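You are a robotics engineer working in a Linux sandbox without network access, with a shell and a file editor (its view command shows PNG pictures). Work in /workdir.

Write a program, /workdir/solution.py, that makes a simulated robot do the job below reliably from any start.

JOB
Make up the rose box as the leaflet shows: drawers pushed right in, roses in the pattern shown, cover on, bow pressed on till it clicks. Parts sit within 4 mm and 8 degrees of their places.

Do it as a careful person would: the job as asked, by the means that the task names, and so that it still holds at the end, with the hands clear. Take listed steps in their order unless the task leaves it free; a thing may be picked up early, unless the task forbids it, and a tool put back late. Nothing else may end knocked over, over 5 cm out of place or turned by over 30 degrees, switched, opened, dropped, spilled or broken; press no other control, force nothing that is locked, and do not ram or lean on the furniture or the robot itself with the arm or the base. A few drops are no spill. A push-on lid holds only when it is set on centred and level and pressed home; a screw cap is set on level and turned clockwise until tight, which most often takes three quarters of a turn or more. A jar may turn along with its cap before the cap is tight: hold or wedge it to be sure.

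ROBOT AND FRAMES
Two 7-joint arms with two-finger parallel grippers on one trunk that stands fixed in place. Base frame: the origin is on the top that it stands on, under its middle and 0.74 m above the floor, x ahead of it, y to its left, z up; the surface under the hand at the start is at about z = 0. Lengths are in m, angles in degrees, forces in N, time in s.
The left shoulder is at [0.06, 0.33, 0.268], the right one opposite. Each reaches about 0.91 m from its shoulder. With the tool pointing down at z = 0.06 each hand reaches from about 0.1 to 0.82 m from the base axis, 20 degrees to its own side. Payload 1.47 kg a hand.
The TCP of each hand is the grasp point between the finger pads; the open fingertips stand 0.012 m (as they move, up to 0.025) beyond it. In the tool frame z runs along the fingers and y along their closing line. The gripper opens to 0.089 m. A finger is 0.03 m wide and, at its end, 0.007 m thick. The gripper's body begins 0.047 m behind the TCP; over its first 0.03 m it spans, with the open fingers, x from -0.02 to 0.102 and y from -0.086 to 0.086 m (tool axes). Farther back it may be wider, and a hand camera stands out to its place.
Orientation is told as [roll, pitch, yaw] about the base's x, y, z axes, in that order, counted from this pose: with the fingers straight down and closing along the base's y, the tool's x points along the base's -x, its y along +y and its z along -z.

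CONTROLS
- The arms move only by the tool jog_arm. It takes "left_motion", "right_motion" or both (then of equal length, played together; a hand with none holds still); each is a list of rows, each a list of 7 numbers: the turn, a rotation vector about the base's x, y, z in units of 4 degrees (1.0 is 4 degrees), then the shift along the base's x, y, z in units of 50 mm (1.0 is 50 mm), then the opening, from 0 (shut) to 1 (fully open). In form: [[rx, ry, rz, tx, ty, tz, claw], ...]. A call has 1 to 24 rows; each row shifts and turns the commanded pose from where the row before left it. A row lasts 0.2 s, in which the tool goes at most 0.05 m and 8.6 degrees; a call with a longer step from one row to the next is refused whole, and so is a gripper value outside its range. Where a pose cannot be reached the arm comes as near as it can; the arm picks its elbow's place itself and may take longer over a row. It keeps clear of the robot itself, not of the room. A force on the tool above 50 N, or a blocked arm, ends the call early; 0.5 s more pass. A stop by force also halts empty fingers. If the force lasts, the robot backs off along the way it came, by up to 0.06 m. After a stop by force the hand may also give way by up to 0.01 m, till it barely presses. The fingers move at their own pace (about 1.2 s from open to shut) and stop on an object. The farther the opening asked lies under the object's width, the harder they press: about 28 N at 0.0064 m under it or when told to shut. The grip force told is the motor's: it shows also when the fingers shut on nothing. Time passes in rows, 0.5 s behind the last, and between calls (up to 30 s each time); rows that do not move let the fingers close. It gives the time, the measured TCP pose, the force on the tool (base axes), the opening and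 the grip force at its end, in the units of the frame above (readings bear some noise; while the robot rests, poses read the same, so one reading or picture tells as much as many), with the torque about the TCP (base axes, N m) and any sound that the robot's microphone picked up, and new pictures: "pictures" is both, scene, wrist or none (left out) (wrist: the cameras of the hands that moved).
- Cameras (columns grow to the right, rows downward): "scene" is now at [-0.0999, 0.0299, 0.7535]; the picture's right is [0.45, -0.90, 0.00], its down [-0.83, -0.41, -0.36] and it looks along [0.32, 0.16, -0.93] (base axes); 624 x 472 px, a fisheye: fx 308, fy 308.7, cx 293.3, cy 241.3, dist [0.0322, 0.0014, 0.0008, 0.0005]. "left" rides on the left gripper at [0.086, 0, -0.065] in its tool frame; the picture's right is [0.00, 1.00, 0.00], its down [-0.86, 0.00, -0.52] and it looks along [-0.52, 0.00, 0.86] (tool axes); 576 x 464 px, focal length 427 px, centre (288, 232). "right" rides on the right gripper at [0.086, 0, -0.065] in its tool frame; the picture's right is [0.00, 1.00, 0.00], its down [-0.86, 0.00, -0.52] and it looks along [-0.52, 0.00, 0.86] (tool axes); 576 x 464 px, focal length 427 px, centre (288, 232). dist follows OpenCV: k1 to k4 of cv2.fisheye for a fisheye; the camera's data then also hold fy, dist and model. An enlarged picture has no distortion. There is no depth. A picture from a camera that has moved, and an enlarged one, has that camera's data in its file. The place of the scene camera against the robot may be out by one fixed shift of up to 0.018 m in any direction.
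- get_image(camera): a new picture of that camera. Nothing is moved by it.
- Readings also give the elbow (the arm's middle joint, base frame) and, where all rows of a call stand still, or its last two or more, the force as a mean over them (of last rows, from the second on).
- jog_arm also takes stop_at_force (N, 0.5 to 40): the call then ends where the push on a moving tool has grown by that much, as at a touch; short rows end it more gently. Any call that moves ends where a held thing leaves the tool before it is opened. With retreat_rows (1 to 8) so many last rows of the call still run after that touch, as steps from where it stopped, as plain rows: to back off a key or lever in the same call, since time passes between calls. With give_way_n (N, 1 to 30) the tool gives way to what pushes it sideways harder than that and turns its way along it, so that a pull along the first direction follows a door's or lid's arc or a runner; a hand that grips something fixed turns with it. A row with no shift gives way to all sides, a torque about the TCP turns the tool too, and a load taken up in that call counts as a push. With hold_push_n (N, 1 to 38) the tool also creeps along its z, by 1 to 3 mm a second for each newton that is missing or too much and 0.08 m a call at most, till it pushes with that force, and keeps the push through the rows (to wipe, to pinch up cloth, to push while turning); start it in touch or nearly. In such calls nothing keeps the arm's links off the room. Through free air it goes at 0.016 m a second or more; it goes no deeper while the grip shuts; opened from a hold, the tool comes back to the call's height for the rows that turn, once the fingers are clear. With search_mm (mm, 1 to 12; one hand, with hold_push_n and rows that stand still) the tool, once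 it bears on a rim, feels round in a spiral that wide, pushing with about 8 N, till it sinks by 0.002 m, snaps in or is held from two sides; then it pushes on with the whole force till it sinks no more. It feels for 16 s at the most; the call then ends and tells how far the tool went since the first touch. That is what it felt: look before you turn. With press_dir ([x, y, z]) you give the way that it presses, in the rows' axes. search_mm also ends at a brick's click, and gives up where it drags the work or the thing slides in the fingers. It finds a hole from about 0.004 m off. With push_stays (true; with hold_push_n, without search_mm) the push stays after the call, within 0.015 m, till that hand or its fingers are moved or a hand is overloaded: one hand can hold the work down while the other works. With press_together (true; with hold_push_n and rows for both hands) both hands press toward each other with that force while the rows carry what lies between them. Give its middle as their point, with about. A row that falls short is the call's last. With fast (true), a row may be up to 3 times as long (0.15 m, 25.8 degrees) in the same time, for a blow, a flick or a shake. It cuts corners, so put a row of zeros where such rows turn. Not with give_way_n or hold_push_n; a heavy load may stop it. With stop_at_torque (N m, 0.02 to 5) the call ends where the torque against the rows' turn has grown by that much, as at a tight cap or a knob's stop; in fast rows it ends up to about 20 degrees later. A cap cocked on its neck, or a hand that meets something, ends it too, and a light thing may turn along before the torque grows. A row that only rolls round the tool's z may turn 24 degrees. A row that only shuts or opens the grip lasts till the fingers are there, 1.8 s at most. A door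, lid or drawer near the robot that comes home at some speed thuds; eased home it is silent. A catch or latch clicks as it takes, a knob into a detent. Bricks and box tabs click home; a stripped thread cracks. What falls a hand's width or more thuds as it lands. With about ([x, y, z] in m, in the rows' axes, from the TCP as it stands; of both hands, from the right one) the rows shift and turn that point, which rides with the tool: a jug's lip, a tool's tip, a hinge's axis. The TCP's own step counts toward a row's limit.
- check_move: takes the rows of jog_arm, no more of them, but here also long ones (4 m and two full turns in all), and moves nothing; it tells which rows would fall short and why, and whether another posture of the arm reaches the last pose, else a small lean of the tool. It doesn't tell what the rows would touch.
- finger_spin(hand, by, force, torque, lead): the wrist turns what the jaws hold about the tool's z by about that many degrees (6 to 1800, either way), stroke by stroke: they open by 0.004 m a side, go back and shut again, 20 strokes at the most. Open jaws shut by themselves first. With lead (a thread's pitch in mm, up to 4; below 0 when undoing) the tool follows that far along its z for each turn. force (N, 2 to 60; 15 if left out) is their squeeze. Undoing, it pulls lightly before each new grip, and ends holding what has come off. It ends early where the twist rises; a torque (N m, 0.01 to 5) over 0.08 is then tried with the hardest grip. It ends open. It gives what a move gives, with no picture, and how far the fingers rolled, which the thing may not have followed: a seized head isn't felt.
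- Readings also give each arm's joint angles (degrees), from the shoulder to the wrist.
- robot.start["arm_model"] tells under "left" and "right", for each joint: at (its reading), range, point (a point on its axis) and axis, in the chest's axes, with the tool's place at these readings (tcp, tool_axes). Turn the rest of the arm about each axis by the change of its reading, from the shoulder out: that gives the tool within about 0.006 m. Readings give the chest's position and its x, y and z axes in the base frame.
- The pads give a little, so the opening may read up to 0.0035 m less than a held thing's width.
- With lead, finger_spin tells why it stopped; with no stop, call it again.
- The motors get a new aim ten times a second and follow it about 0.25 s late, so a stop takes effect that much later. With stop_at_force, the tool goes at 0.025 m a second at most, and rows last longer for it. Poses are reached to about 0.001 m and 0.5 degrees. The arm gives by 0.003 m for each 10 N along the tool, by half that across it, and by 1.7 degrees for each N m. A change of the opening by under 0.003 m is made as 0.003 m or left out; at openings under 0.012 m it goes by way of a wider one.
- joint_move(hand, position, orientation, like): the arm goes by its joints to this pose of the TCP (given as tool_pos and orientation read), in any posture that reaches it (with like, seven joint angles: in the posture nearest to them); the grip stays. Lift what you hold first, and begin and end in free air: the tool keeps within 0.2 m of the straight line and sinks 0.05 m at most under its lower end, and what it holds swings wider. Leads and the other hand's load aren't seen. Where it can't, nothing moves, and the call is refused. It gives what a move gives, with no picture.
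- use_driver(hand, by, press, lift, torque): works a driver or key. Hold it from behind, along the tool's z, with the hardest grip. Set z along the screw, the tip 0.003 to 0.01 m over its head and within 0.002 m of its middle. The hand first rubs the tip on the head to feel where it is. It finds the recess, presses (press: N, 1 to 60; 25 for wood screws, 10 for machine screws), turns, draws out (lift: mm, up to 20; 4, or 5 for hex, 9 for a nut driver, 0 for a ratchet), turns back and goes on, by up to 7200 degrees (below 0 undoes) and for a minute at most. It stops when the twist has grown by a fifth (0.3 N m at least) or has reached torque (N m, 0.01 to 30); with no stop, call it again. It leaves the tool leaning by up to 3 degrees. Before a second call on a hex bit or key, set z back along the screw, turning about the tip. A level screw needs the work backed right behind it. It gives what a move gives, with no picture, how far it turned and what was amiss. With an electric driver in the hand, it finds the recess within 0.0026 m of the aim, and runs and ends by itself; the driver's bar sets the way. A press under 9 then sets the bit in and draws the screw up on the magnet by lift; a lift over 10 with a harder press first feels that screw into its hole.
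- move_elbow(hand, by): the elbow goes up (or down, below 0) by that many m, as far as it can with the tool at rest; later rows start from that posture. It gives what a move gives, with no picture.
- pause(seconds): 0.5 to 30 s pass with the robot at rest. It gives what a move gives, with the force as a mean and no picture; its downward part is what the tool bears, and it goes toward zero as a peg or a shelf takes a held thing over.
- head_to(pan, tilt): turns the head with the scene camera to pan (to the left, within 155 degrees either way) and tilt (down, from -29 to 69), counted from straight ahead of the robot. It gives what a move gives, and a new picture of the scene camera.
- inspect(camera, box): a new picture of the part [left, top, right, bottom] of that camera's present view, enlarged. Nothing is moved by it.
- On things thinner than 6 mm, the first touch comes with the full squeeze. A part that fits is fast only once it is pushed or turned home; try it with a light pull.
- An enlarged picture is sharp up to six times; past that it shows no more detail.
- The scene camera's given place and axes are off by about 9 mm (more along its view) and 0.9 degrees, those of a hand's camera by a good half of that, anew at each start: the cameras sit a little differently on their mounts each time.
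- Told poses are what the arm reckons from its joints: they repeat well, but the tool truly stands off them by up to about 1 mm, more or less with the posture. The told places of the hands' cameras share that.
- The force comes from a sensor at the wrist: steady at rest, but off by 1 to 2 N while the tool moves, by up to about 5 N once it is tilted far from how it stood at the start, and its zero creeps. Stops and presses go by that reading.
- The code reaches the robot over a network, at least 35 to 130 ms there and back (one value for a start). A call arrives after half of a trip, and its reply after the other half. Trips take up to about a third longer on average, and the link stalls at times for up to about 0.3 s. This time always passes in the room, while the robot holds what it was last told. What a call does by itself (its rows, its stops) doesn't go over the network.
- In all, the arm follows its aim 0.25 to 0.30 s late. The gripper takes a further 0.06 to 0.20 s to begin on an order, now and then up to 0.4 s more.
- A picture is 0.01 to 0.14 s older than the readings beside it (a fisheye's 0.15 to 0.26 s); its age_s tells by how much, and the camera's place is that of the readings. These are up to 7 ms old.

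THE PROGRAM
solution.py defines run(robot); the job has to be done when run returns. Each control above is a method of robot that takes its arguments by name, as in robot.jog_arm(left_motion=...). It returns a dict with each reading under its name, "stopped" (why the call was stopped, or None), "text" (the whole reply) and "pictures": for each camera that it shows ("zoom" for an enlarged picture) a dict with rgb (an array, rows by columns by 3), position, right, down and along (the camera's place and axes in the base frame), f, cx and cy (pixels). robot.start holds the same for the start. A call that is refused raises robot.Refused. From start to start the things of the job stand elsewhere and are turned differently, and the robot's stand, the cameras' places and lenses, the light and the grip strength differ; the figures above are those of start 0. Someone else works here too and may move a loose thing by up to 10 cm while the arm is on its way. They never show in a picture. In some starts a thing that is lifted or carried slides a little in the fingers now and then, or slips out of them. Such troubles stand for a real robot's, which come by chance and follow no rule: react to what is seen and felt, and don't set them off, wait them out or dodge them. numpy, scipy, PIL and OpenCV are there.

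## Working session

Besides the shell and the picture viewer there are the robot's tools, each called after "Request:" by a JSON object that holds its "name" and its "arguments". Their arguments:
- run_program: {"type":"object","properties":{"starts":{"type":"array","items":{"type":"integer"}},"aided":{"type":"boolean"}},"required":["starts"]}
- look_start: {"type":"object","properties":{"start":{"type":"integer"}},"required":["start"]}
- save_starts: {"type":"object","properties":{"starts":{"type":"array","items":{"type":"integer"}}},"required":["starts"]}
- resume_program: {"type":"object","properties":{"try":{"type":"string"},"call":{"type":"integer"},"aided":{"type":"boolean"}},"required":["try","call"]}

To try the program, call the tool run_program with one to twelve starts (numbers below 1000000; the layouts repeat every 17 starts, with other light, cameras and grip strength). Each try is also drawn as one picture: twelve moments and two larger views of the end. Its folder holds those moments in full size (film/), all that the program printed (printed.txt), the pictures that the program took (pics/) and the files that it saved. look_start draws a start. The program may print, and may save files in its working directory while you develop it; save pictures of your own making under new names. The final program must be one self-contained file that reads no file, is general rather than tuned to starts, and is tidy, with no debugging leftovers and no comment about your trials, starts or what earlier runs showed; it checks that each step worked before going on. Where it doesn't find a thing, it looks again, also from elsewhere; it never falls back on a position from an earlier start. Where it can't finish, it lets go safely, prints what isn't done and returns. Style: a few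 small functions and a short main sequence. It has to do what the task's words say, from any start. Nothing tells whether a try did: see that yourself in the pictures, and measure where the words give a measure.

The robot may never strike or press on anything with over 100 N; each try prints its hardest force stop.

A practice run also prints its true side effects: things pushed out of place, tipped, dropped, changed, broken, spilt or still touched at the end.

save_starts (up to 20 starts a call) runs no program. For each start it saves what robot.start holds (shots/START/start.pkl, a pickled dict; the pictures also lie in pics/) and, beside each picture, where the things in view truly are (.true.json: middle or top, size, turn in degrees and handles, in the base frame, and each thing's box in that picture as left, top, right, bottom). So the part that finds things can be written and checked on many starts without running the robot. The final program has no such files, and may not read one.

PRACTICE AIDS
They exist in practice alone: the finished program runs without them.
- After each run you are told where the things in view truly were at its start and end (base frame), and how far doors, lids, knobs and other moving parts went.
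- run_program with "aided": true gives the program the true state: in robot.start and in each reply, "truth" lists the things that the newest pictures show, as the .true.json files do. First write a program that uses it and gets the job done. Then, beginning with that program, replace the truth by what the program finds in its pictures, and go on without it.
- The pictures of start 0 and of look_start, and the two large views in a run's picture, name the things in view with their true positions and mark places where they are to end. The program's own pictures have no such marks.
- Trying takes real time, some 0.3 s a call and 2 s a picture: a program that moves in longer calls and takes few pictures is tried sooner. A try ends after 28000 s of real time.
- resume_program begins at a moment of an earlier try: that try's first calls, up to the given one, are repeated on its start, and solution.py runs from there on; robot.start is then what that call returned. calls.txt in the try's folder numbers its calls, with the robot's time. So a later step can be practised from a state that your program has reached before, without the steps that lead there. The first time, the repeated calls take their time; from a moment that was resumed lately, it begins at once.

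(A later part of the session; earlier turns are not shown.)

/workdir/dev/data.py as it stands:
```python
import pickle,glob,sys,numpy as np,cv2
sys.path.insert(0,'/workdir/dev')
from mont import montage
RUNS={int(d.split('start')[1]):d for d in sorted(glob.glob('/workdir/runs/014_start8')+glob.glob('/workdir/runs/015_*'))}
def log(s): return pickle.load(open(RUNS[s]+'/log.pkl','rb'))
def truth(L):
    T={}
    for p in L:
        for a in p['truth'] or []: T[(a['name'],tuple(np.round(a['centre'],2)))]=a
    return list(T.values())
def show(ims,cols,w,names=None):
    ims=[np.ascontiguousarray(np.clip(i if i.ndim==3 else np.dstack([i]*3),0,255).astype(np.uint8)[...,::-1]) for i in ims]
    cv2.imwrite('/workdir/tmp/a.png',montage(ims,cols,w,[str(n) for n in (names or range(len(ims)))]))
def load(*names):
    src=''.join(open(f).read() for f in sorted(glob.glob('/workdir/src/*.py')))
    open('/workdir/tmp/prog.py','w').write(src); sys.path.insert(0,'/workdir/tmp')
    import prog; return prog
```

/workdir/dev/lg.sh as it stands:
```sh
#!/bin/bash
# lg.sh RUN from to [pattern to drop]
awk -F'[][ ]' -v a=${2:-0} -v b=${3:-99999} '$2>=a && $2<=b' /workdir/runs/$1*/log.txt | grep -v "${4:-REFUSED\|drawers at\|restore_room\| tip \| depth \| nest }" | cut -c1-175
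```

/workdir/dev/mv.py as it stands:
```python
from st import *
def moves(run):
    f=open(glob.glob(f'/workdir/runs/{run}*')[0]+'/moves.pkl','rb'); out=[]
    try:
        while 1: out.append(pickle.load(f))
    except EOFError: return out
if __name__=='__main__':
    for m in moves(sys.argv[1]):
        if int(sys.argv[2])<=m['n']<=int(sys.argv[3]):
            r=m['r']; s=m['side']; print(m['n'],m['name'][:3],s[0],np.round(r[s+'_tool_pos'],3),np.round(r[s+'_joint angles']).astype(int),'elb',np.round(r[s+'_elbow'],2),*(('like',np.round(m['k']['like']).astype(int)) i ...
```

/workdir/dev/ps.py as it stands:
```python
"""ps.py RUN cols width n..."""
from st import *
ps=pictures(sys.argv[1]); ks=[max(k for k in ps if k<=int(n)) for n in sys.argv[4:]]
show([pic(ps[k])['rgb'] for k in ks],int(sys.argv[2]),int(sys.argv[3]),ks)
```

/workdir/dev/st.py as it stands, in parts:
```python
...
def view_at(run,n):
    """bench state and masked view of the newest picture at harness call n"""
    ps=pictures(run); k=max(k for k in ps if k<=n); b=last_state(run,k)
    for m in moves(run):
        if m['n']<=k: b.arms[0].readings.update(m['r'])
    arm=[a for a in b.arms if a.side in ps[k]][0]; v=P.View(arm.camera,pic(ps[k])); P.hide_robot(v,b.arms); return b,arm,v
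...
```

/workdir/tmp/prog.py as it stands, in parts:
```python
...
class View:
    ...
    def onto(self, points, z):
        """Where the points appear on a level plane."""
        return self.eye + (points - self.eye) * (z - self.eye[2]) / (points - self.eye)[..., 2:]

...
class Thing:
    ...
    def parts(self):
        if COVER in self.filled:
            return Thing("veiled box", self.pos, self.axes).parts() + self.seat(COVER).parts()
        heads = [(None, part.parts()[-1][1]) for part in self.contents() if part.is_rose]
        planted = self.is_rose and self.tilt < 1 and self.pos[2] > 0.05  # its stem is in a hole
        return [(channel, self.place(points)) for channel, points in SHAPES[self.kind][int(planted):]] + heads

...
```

Request:
{"name": "run_program", "arguments": {"starts": [161,127,92,82], "aided": true}}

```text
start 161: the program ran to its end; ended at 1216 s after 531 calls; force stops 0; side effects: none; picture: runs/049_start161/film.png
truly, at the start (base frame, m): rose box middle [0.278, 0.308, 0.037], turned 7.0 degrees; soap drawer middle [0.419, 0.111, 0.015], turned 175.0 degrees; soap drawer middle [0.498, 0.082, 0.015], turned -180.0 degrees; soap rose middle [0.493, 0.61, 0.031], turned 123.0 degrees; soap rose middle [0.422, 0.553, 0.038], turned -90.0 degrees; soap rose middle [0.422, 0.318, 0.016], turned 118.0 degrees; soap rose middle [0.364, 0.611, 0.038], turned -90.0 degrees; soap rose middle [0.364, 0.553, 0.038], turned -90.0 degrees; soap rose middle [0.364, 0.495, 0.038], turned -90.0 degrees; soap rose middle [0.306, 0.553, 0.038], turned -90.0 degrees; clear cover middle [0.242, 0.103, 0.037], turned -5.0 degrees; dotted bow middle [0.467, 0.305, 0.015], turned 161.0 degrees; header card middle [0.468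, -0.115, 0.069], turned -90.0 degrees; leaflet middle [0.65, 0.352, 0.133], turned -90.0 degrees; rose carrier middle [0.335, 0.553, 0.017], turned -90.0 degrees; rose tester bottle middle [0.361, -0.046, 0.037], turned -90.0 degrees
truly, at the end (base frame, m): rose box middle [0.278, 0.308, 0.037], turned 7.0 degrees; soap drawer middle [0.419, 0.111, 0.015], turned 175.0 degrees; soap drawer middle [0.498, 0.082, 0.015], turned -180.0 degrees; soap rose middle [0.493, 0.61, 0.031], turned 123.0 degrees; soap rose middle [0.422, 0.553, 0.038], turned -90.0 degrees; soap rose middle [0.422, 0.318, 0.016], turned 118.0 degrees; soap rose middle [0.364, 0.611, 0.038], turned -90.0 degrees; soap rose middle [0.364, 0.553, 0.038], turned -90.0 degrees; soap rose middle [0.364, 0.495, 0.038], turned -90.0 degrees; soap rose middle [0.281, 0.714, 0.031], turned 172.0 degrees; soap rose middle [0.306, 0.553, 0.038], turned -90.0 degrees; soap rose middle [0.306, 0.495, 0.038], turned -90.0 degrees; soap rose middle [0.133, 0.64, 0.031], turned -32.0 degrees; soap rose middle [0.248, 0.553, 0.038], turned -90.0 degrees; soap rose middle [0.12, 0.492, 0.031], turned -107.0 degrees; clear cover middle [0.236, 0.084, 0.047], turned -20.0 degrees
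Looking again: the right hand has lost hold of the cover.
Looking again: the right hand has lost hold of the cover.
Looking again: a cover is not where it was.
Looking again: a cover is not where it was.
Looking again: a cover is not where it was.
Looking again: the fingers met something above a cover.
Looking again: the fingers met something above a cover.
Looking again: a cover is not where it was.
Looking again: a cover is not where it was.
Looking again: a cover is not where it was.
Looking again: a cover is not where it was.
Looking again: a cover is not where it was.
Not done: drawers, back row, middle row, front row, cover, bow.
[531] END real 1599s cpu 851s

start 127: the program did not end by itself; ended at 787 s after 442 calls; force stops 0; side effects: none; picture: runs/049_start127/film.png
truly, at the start (base frame, m): rose box middle [0.278, 0.308, 0.037], turned 7.0 degrees; soap drawer middle [0.419, 0.111, 0.015], turned 175.0 degrees; soap drawer middle [0.498, 0.082, 0.015], turned -180.0 degrees; soap rose middle [0.493, 0.61, 0.031], turned 123.0 degrees; soap rose middle [0.422, 0.553, 0.038], turned -90.0 degrees; soap rose middle [0.422, 0.318, 0.016], turned 118.0 degrees; soap rose middle [0.364, 0.611, 0.038], turned -90.0 degrees; soap rose middle [0.364, 0.553, 0.038], turned -90.0 degrees; soap rose middle [0.364, 0.495, 0.038], turned -90.0 degrees; soap rose middle [0.281, 0.714, 0.031], turned 172.0 degrees; soap rose middle [0.306, 0.553, 0.038], turned -90.0 degrees; soap rose middle [0.306, 0.495, 0.038], turned -90.0 degrees; soap rose middle [0.133, 0.64, 0.031], turned -32.0 degrees; soap rose middle [0.248, 0.553, 0.038], turned -90.0 degrees; soap rose middle [0.12, 0.492, 0.031], turned -107.0 degrees; clear cover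 middle [0.242, 0.103, 0.037], turned -5.0 degrees
truly, at the end (base frame, m): rose box middle [0.276, 0.316, 0.037], turned 6.0 degrees; soap drawer middle [0.33, 0.284, 0.019], turned 6.0 degrees; soap drawer middle [0.231, 0.274, 0.019], turned 6.0 degrees; soap rose middle [0.306, 0.269, 0.078], turned -72.0 degrees; soap rose middle [0.296, 0.368, 0.078], turned 85.0 degrees; soap rose middle [0.301, 0.319, 0.078], turned -69.0 degrees; soap rose middle [0.203, 0.308, 0.078], turned -144.0 degrees; soap rose middle [0.207, 0.258, 0.078], turned 66.0 degrees; soap rose middle [0.305, 0.84, 0.031], turned 166.0 degrees; soap rose middle [0.351, 0.324, 0.078], turned -145.0 degrees; soap rose middle [0.357, 0.275, 0.078], turned -116.0 degrees; soap rose middle [0.346, 0.374, 0.078], turned 21.0 degrees; soap rose middle [0.247, 0.363, 0.078], turned -84.0 degrees; soap rose middle [0.252, 0.313, 0.078], turned -175.0 degrees; clear cover middle [0.15, -0.51, 0.037], turned -89.0 degrees; dotted bow middle [0.47, 0.301, 0.015], turned 165.0 degrees
Looking again: a red rose is not where it was.
Looking again: a red rose is out of reach.

start 92: the program ran to its end; ended at 645 s after 402 calls; force stops 0; side effects: none; picture: runs/049_start92/film.png
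truly, at the start (base frame, m): rose box middle [0.296, 0.344, 0.037], turned 11.0 degrees; soap drawer middle [0.486, 0.244, 0.015], turned 170.0 degrees; soap drawer middle [0.426, 0.084, 0.015], turned -174.0 degrees; soap rose middle [0.422, 0.611, 0.038], turned -90.0 degrees; soap rose middle [0.422, 0.553, 0.038], turned -90.0 degrees; soap rose middle [0.422, 0.495, 0.038], turned -90.0 degrees; soap rose middle [0.417, 0.69, 0.031], turned 8.0 degrees; soap rose middle [0.364, 0.553, 0.038], turned -90.0 degrees; soap rose middle [0.306, 0.611, 0.038], turned -90.0 degrees; soap rose middle [0.306, 0.553, 0.038], turned -90.0 degrees; soap rose middle [0.306, 0.495, 0.038], turned -90.0 degrees; soap rose middle [0.272, 0.693, 0.031], turned 118.0 degrees; soap rose middle [0.087, 0.515, 0.031], turned -1.0 degrees; clear cover middle [0.225, 0.108, 0.037], turned -9.0 degrees; dotted bow middle [0.475, 0.384, 0.015], turned -105.0 degrees; rose tester bottle middle [0.361, -0.046, 0.037], turned -90.0 degrees
truly, at the end (base frame, m): rose box middle [0.292, 0.349, 0.037], turned 11.0 degrees; soap drawer middle [0.348, 0.322, 0.019], turned 11.0 degrees; soap drawer middle [0.251, 0.303, 0.019], turned 11.0 degrees; soap rose middle [0.277, 0.296, 0.078], turned -154.0 degrees; soap rose middle [0.327, 0.305, 0.078], turned -75.0 degrees; soap rose middle [0.228, 0.285, 0.078], turned 146.0 degrees; soap rose middle [0.209, 0.384, 0.078], turned -23.0 degrees; soap rose middle [0.219, 0.335, 0.078], turned -139.0 degrees; soap rose middle [0.376, 0.315, 0.078], turned -64.0 degrees; soap rose middle [0.317, 0.354, 0.078], turned -124.0 degrees; soap rose middle [0.366, 0.364, 0.078], turned -94.0 degrees; soap rose middle [0.268, 0.345, 0.078], turned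 -127.0 degrees; soap rose middle [0.357, 0.412, 0.078], turned 68.0 degrees; soap rose middle [0.258, 0.393, 0.078], turned -64.0 degrees; soap rose middle [0.308, 0.403, 0.078], turned 25.0 degrees; clear cover middle [0.293, 0.349, 0.103], turned -169.0 degrees
The rose box is made up.
[402] END real 612s cpu 49s

start 82: the program ran to its end; ended at 746 s after 451 calls; force stops 0; side effects: none; picture: runs/049_start82/film.png
truly, at the start (base frame, m): rose box middle [0.248, -0.077, 0.037], turned -98.0 degrees; soap drawer middle [0.414, -0.141, 0.015], turned 11.0 degrees; soap drawer middle [0.516, -0.28, 0.015], turned -176.0 degrees; soap rose middle [0.495, 0.214, 0.038], turned -90.0 degrees; soap rose middle [0.495, 0.156, 0.038], turned -90.0 degrees; soap rose middle [0.495, 0.098, 0.038], turned -90.0 degrees; soap rose middle [0.392, 0.296, 0.031], turned 30.0 degrees; soap rose middle [0.437, 0.156, 0.038], turned -90.0 degrees; soap rose middle [0.437, 0.098, 0.038], turned -90.0 degrees; soap rose middle [0.313, 0.33, 0.031], turned -42.0 degrees; soap rose middle [0.379, 0.156, 0.038], turned -90.0 degrees; soap rose middle [0.379, 0.098, 0.038], turned -90.0 degrees; soap rose middle [0.072, 0.231, 0.031], turned 94.0 degrees; soap rose middle [0.321, 0.156, 0.038], turned -90.0 degrees; soap rose middle [0.189, 0.145, 0.031], turned 116.0 degrees; clear cover middle [0.323, -0.317, 0.037], turned 1.0 degrees
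truly, at the end (base frame, m): rose box middle [0.261, -0.075, 0.037], turned -105.0 degrees; soap drawer middle [0.238, -0.017, 0.019], turned -105.0 degrees; soap drawer middle [0.211, -0.114, 0.019], turned -105.0 degrees; soap rose middle [0.219, -0.038, 0.078], turned -30.0 degrees; soap rose middle [0.206, -0.086, 0.078], turned -105.0 degrees; soap rose middle [0.192, -0.135, 0.078], turned -120.0 degrees; soap rose middle [0.288, -0.16, 0.078], turned 60.0 degrees; soap rose middle [0.24, -0.148, 0.078], turned -105.0 degrees; soap rose middle [0.232, 0.01, 0.078], turned -105.0 degrees; soap rose middle [0.254, -0.1, 0.078], turned 15.0 degrees; soap rose middle [0.28, -0.003, 0.078], turned -102.0 degrees; soap rose middle [0.267, -0.051, 0.078], turned -61.0 degrees; soap rose middle [0.329, -0.016, 0.078], turned 154.0 degrees; soap rose middle [0.315, -0.064, 0.078], turned -75.0 degrees; soap rose middle [0.302, -0.112, 0.078], turned 113.0 degrees; clear cover middle [0.261, -0.075, 0.103], turned 75.0 degrees
The rose box is made up.
[451] END real 689s cpu 38s
```

```bash
cd /workdir/dev && bash lg.sh 049_start161 50 400 | cut -c1-190 | head -36; echo; tail -22 ../runs/049_start127/log.txt | cut -c1-200; tail -5 ../runs/049_start127/printed.txt
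```

```text
[56 96s] surveyed walls [0.71, 0.85, 2.0] missing {} real 81s
[56 96s] == make_room real 81 cpu 14
[56 96s] room 5.4 [0. 0. 0.] [cover(0.242,0.102,0.000 y-5 s0.53)<-0.3,-0.8 0.2>] left 3
[56 96s] set aside cover(0.242,0.102,0.000 y-5 s0.53)<-0.3,-0.8 0.2> right [ 0.17 -0.49  0.  ] 3.0 166
[62 136s] hover cover(0.241,0.103,0.000 y-5 s0.59)<-0.6,-0.1 0.2> [ 0.0002 -0.0005  0.    ] 0.91
[67 145s]    text: heard: thud
[68 148s]    text: stopped (right hand): the held thing left the tool; the commanded pose is now the measured one
[68 148s] TROUBLE the right hand has lost hold of the cover | call:889 < swing:1063 < <genexpr>:1114 < travel:1114
[105 205s] surveyed walls [0.71, 0.85, 2.0] missing {} real 238s
[105 205s] == make_room real 238 cpu 96
[105 205s] room 5.4 [0. 0. 0.] [cover(0.250,0.092,0.000 y-10 s0.52)<-0.9,-0.0 0.4>] left 3
[105 205s] set aside cover(0.250,0.092,0.000 y-10 s0.52)<-0.9,-0.0 0.4> right [ 0.17 -0.49  0.  ] 3.0 166
[111 247s] hover cover(0.251,0.093,0.000 y-9 s0.42)<-0.4,0.6 0.6> [-0.0001  0.0002  0.    ] 0.81
[116 255s]    text: stopped in row 2 (right hand): the held thing left the tool; the commanded pose is now the measured one
[116 255s] TROUBLE the right hand has lost hold of the cover | call:889 < jog:907 < go:921 < take:1624
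[151 309s] surveyed walls [0.71, 0.85, 2.0] missing {} real 374s
[151 309s] == make_room real 374 cpu 166
[151 309s] room 5.5 [0. 0. 0.] [cover(0.241,0.086,0.000 y-17 s0.22)<2.9,2.3 3.2>] left 3
[151 309s] set aside cover(0.241,0.086,0.000 y-17 s0.22)<2.9,2.3 3.2> right [ 0.17 -0.49  0.  ] 3.0 166
[156 348s] hover cover(0.235,0.086,0.000 y-20 s0.27)<-2.7,2.0 0.0> [-0.0096 -0.0011  0.    ] 0.77
[156 348s] TROUBLE a cover is not where it was | hover:1600 < take:1605 < set_aside:1689 < clear_away:2104
[192 405s] surveyed walls [0.71, 0.85, 2.0] missing {} real 512s
[192 405s] == make_room real 512 cpu 245
[192 405s] room 5.6 [0. 0. 0.] [cover(0.241,0.085,0.000 y-17 s0.22)<2.6,1.5 2.8>] left 3
[192 405s] set aside cover(0.241,0.085,0.000 y-17 s0.22)<2.6,1.5 2.8> right [ 0.17 -0.49  0.  ] 3.1 166
[198 442s] hover cover(0.239,0.082,0.000 y-19 s0.21)<1.3,-2.1 1.4> [-0.0062  0.0056  0.    ] 0.74
[198 442s] TROUBLE a cover is not where it was | hover:1600 < take:1605 < set_aside:1689 < clear_away:2104
[232 500s] surveyed walls [0.71, 0.85, 2.0] missing {} real 654s
[232 500s] == make_room real 654 cpu 332
[232 500s] room 5.6 [0. 0. 0.] [cover(0.241,0.086,0.000 y-17 s0.22)<3.3,2.0 3.2>] left 3
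[232 500s] set aside cover(0.241,0.086,0.000 y-17 s0.22)<3.3,2.0 3.2> right [ 0.17 -0.49  0.  ] 3.2 166
[238 540s] hover cover(0.237,0.086,0.000 y-20 s0.29)<-1.3,2.2 -0.4> [0.007  0.0039 0.    ] 0.81
[238 540s] TROUBLE a cover is not where it was | hover:1600 < take:1605 < set_aside:1689 < clear_away:2104
[274 592s] surveyed walls [0.71, 0.85, 2.0] missing {} real 790s
[274 592s] == make_room real 790 cpu 416
[274 592s] room 5.6 [0. 0. 0.] [cover(0.241,0.085,0.000 y-17 s0.22)<2.6,1.4 2.8>] left 3

[373 657s] drawers at [0.1, 0.5]
[373 657s] plan purple(0.364,0.496,0.053 y0 s0.98)<0.3,0.7 t0> left 8 4.2 165
[378 664s] hover purple(0.364,0.496,0.053 y0 s0.97)<-0.1,0.9 t0> [-0.0003  0.      0.    ] 0.94
[386 678s] tip [-12.6   0.   65. ] [-12.6   0.   65. ] False True 3 true [-3.6 -0.3 34.9] t15 dyaw 88.6
[388 682s] depth 0.0274 [0.7, -0.2, 1.6]
[392 686s] planted 0.4 0.77 0.0
[392 686s] == fetch [9 10] real 736 cpu 213
[392 686s] drawers at [0.1, 0.5]
[392 686s] plan white(0.423,0.554,0.053 y0 s0.82)<-0.1,0.9 t0> left 10 2.0 180
[397 693s] hover white(0.423,0.552,0.053 y0 s0.70)<0.4,-1.2 t0> [-0.0001  0.      0.    ] 0.66
[404 703s] tip [ 0.1  0.2 65.8] [-0.4 -0.  66.3] True True 2 true [ 1.9 -0.  34.3] t0 dyaw -81.3
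[406 706s] depth 0.0272 [1.3, -1.1, 0.5]
[410 710s] planted 1.1 0.82 0.0
[410 710s] == fetch [9] real 759 cpu 215
[410 710s] drawers at [0.0, 0.4]
[410 710s] TROUBLE a red rose is out of reach | nudge:1728 < work_free:2138 < fetch:2213
[437 761s] surveyed walls [0.71, 0.85, 2.0] missing {} real 801s
[437 761s] == restore_room real 801 cpu 226
[437 761s] drawers at [0.0, 0.4]
[437 761s] == fetch [9] real 801 cpu 226
[437 761s] drawers at [0.0, 0.4]
[437 761s] set aside red(0.307,0.837,0.019 y-128 t180 s0.91)<1.5,-3.1 t180> left [0.49 0.41 0.02] 13.5 40
Looking again: a red rose is not where it was.
Looking again: a red rose is out of reach.
```

```bash
cd /workdir/dev && tail -3 ../runs/049_start127/calls.txt; python3 mv.py 049_start127 436 445 | cut -c1-170; grep -n "TROUBLE" -B3 ../runs/049_start127/log.txt | head -12 | cut -c1-190; ls ../runs/049_start127/ | head -8; python3 ps.py 049_start161 3 430 155 156 198
```

```text
440 785.0 s jog_arm
441 786.6 s jog_arm
442 786.7 s get_image
436 joi l [0.344 0.772 0.154] [ -46   12   -8  118  -16   46 -103] elb [0.13 0.41 0.55] like [ -49   12   -4  117  -17   47 -102] 
438 joi l [0.312 0.788 0.115] [ -68   12    9  127  -26   29 -121] elb [0.11 0.43 0.55] like [ -69   12   10  127  -27   29 -120] 
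440 jog l [0.312 0.788 0.115] [ -68   12    9  127  -26   29 -121] elb [0.11 0.43 0.54] [0.6 0.  0.2] 0.0504 
441 jog l [0.308 0.823 0.075] [-51  20 -10 126 -88  20 -61] elb [0.15 0.45 0.52] [ 0.1 -0.3  0. ] 0.0504 
58-[241 447s] drawers at [0.1, -0.5]
59-[241 447s] plan red(0.281,0.714,0.046 y0 s0.93)<-0.3,0.0 t0> left 6 2.1 180
60-[246 454s] hover red(0.281,0.713,0.046 y0 s0.87)<0.1,-0.9 t0> [0.01   0.0198 0.    ] 0.06
61:[246 454s] TROUBLE a red rose is not where it was | hover:1600 < take:1605 < fetch:2205
--
106-[410 710s] planted 1.1 0.82 0.0
107-[410 710s] == fetch [9] real 759 cpu 215
108-[410 710s] drawers at [0.0, 0.4]
109:[410 710s] TROUBLE a red rose is out of reach | nudge:1728 < work_free:2138 < fetch:2213
calls.txt
film
film.png
log.txt
moves.pkl
pics
printed.txt
shots.txt
```

View /workdir/tmp/a.png

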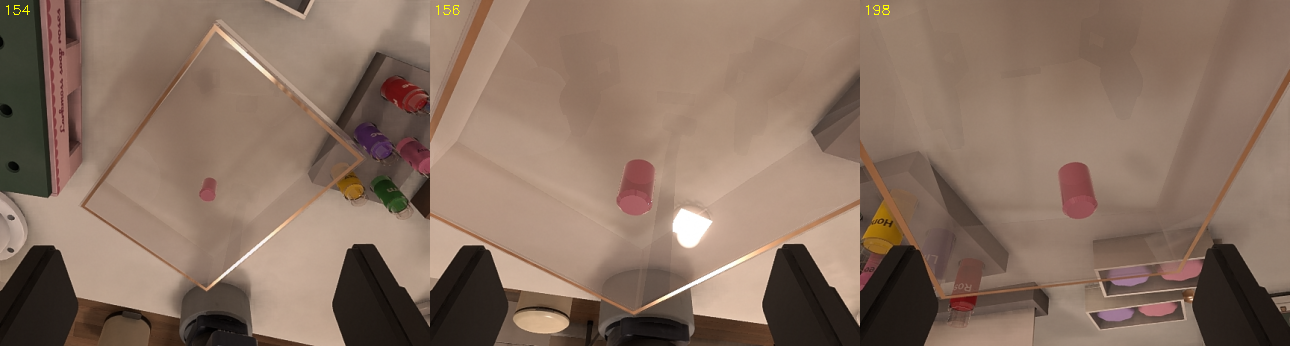

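View /workdir/runs/049_start127/film.png

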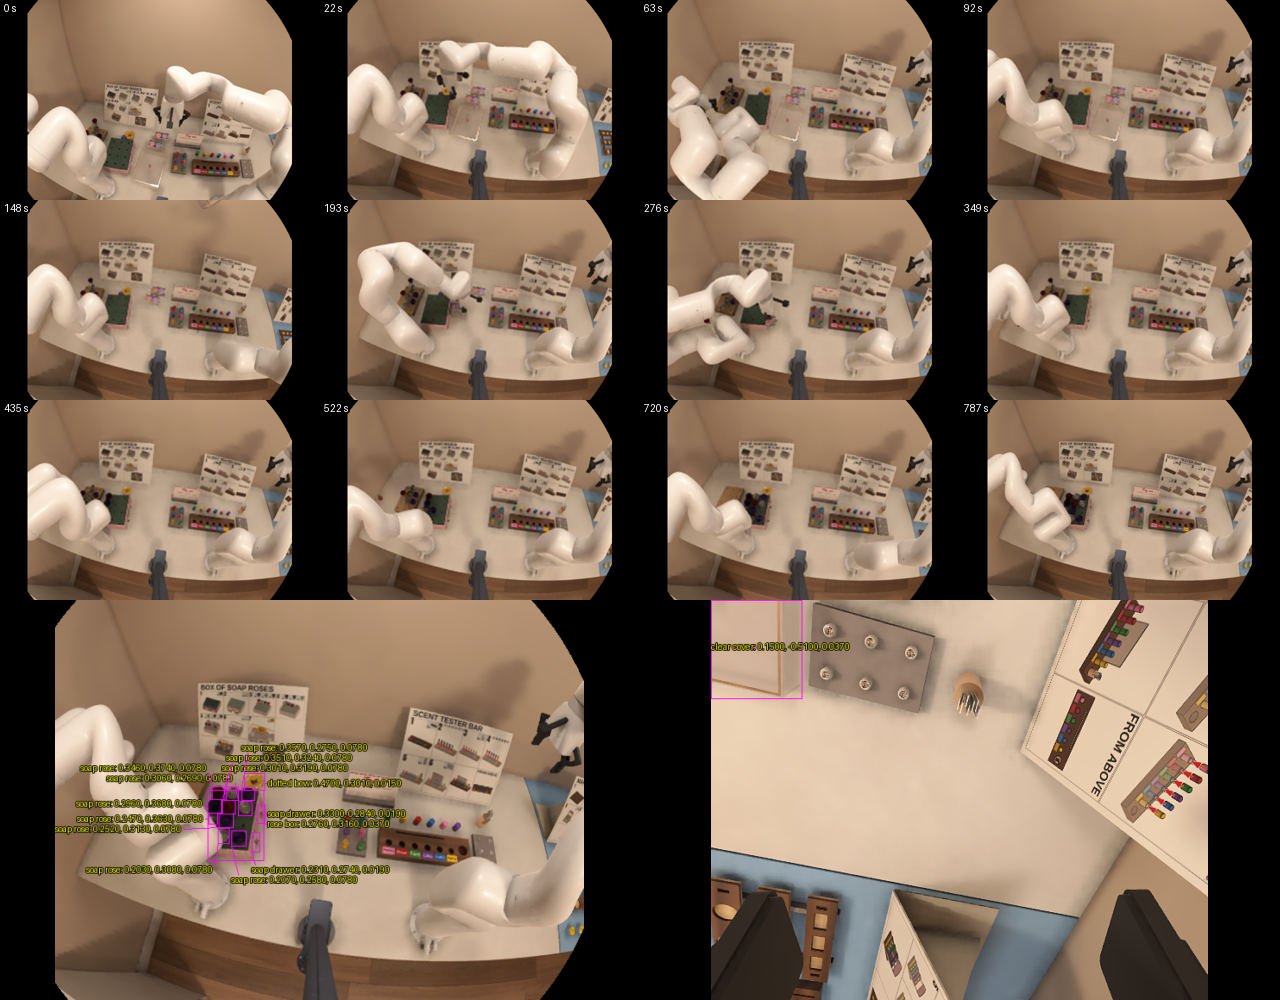

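```bash
cd /workdir/dev && python3 mv.py 049_start127 241 248 | cut -c1-170; python3 ps.py 049_start127 4 320 244 246 439 442; cat > t4.py <<'E'
from st import *
b,arm,v=view_at('049_start127',442)
print(v.eye, v.axes[:,2])
r=[t for t in b.table.things if t.kind=='red'][0]; print(r.pos,r.tilt)
pts=np.concatenate([p for _,p in r.parts()]); z=pts[:,2].mean(); print(z,pts[:,2].max(),abs(v.onto(pts,z)-r.pos)[:,:2].max())
E
python3 t4.py
```

```text
242 joi l [0.273 0.728 0.153] [-56   2  -6 128   0  50  58] elb [0.09 0.38 0.56] like [-61   2  -1 128   0  50  58] 
243 jog l [0.272 0.729 0.153] [-56   2  -6 128   0  50  58] elb [0.09 0.38 0.56] [ 0.2 -0.5  0.5] 0.0889 
245 jog l [0.282 0.713 0.106] [-55   5  -5 133   1  42  60] elb [0.1  0.4  0.56] [ 0.6 -0.1  0.8] 0.0889 
247 jog l [0.281 0.713 0.2  ] [-54  -4  -6 126   0  58  60] elb [0.08 0.36 0.56] [ 0.5 -0.3  0.2] 0.0889 
248 joi l [0.059 0.74  0.41 ] [ -5 -33 -58  97 -28 100 -64] elb [-0.08  0.36  0.53] like [ -4 -34 -59  97 -29 101 -64] 
[0.31723638 0.71671491 0.06573382] [-0.11810091  0.94105883 -0.31701308]
[0.30650087 0.83688273 0.019     ] 180.0
0.033350000000000005 0.065 5.270532042507066
```

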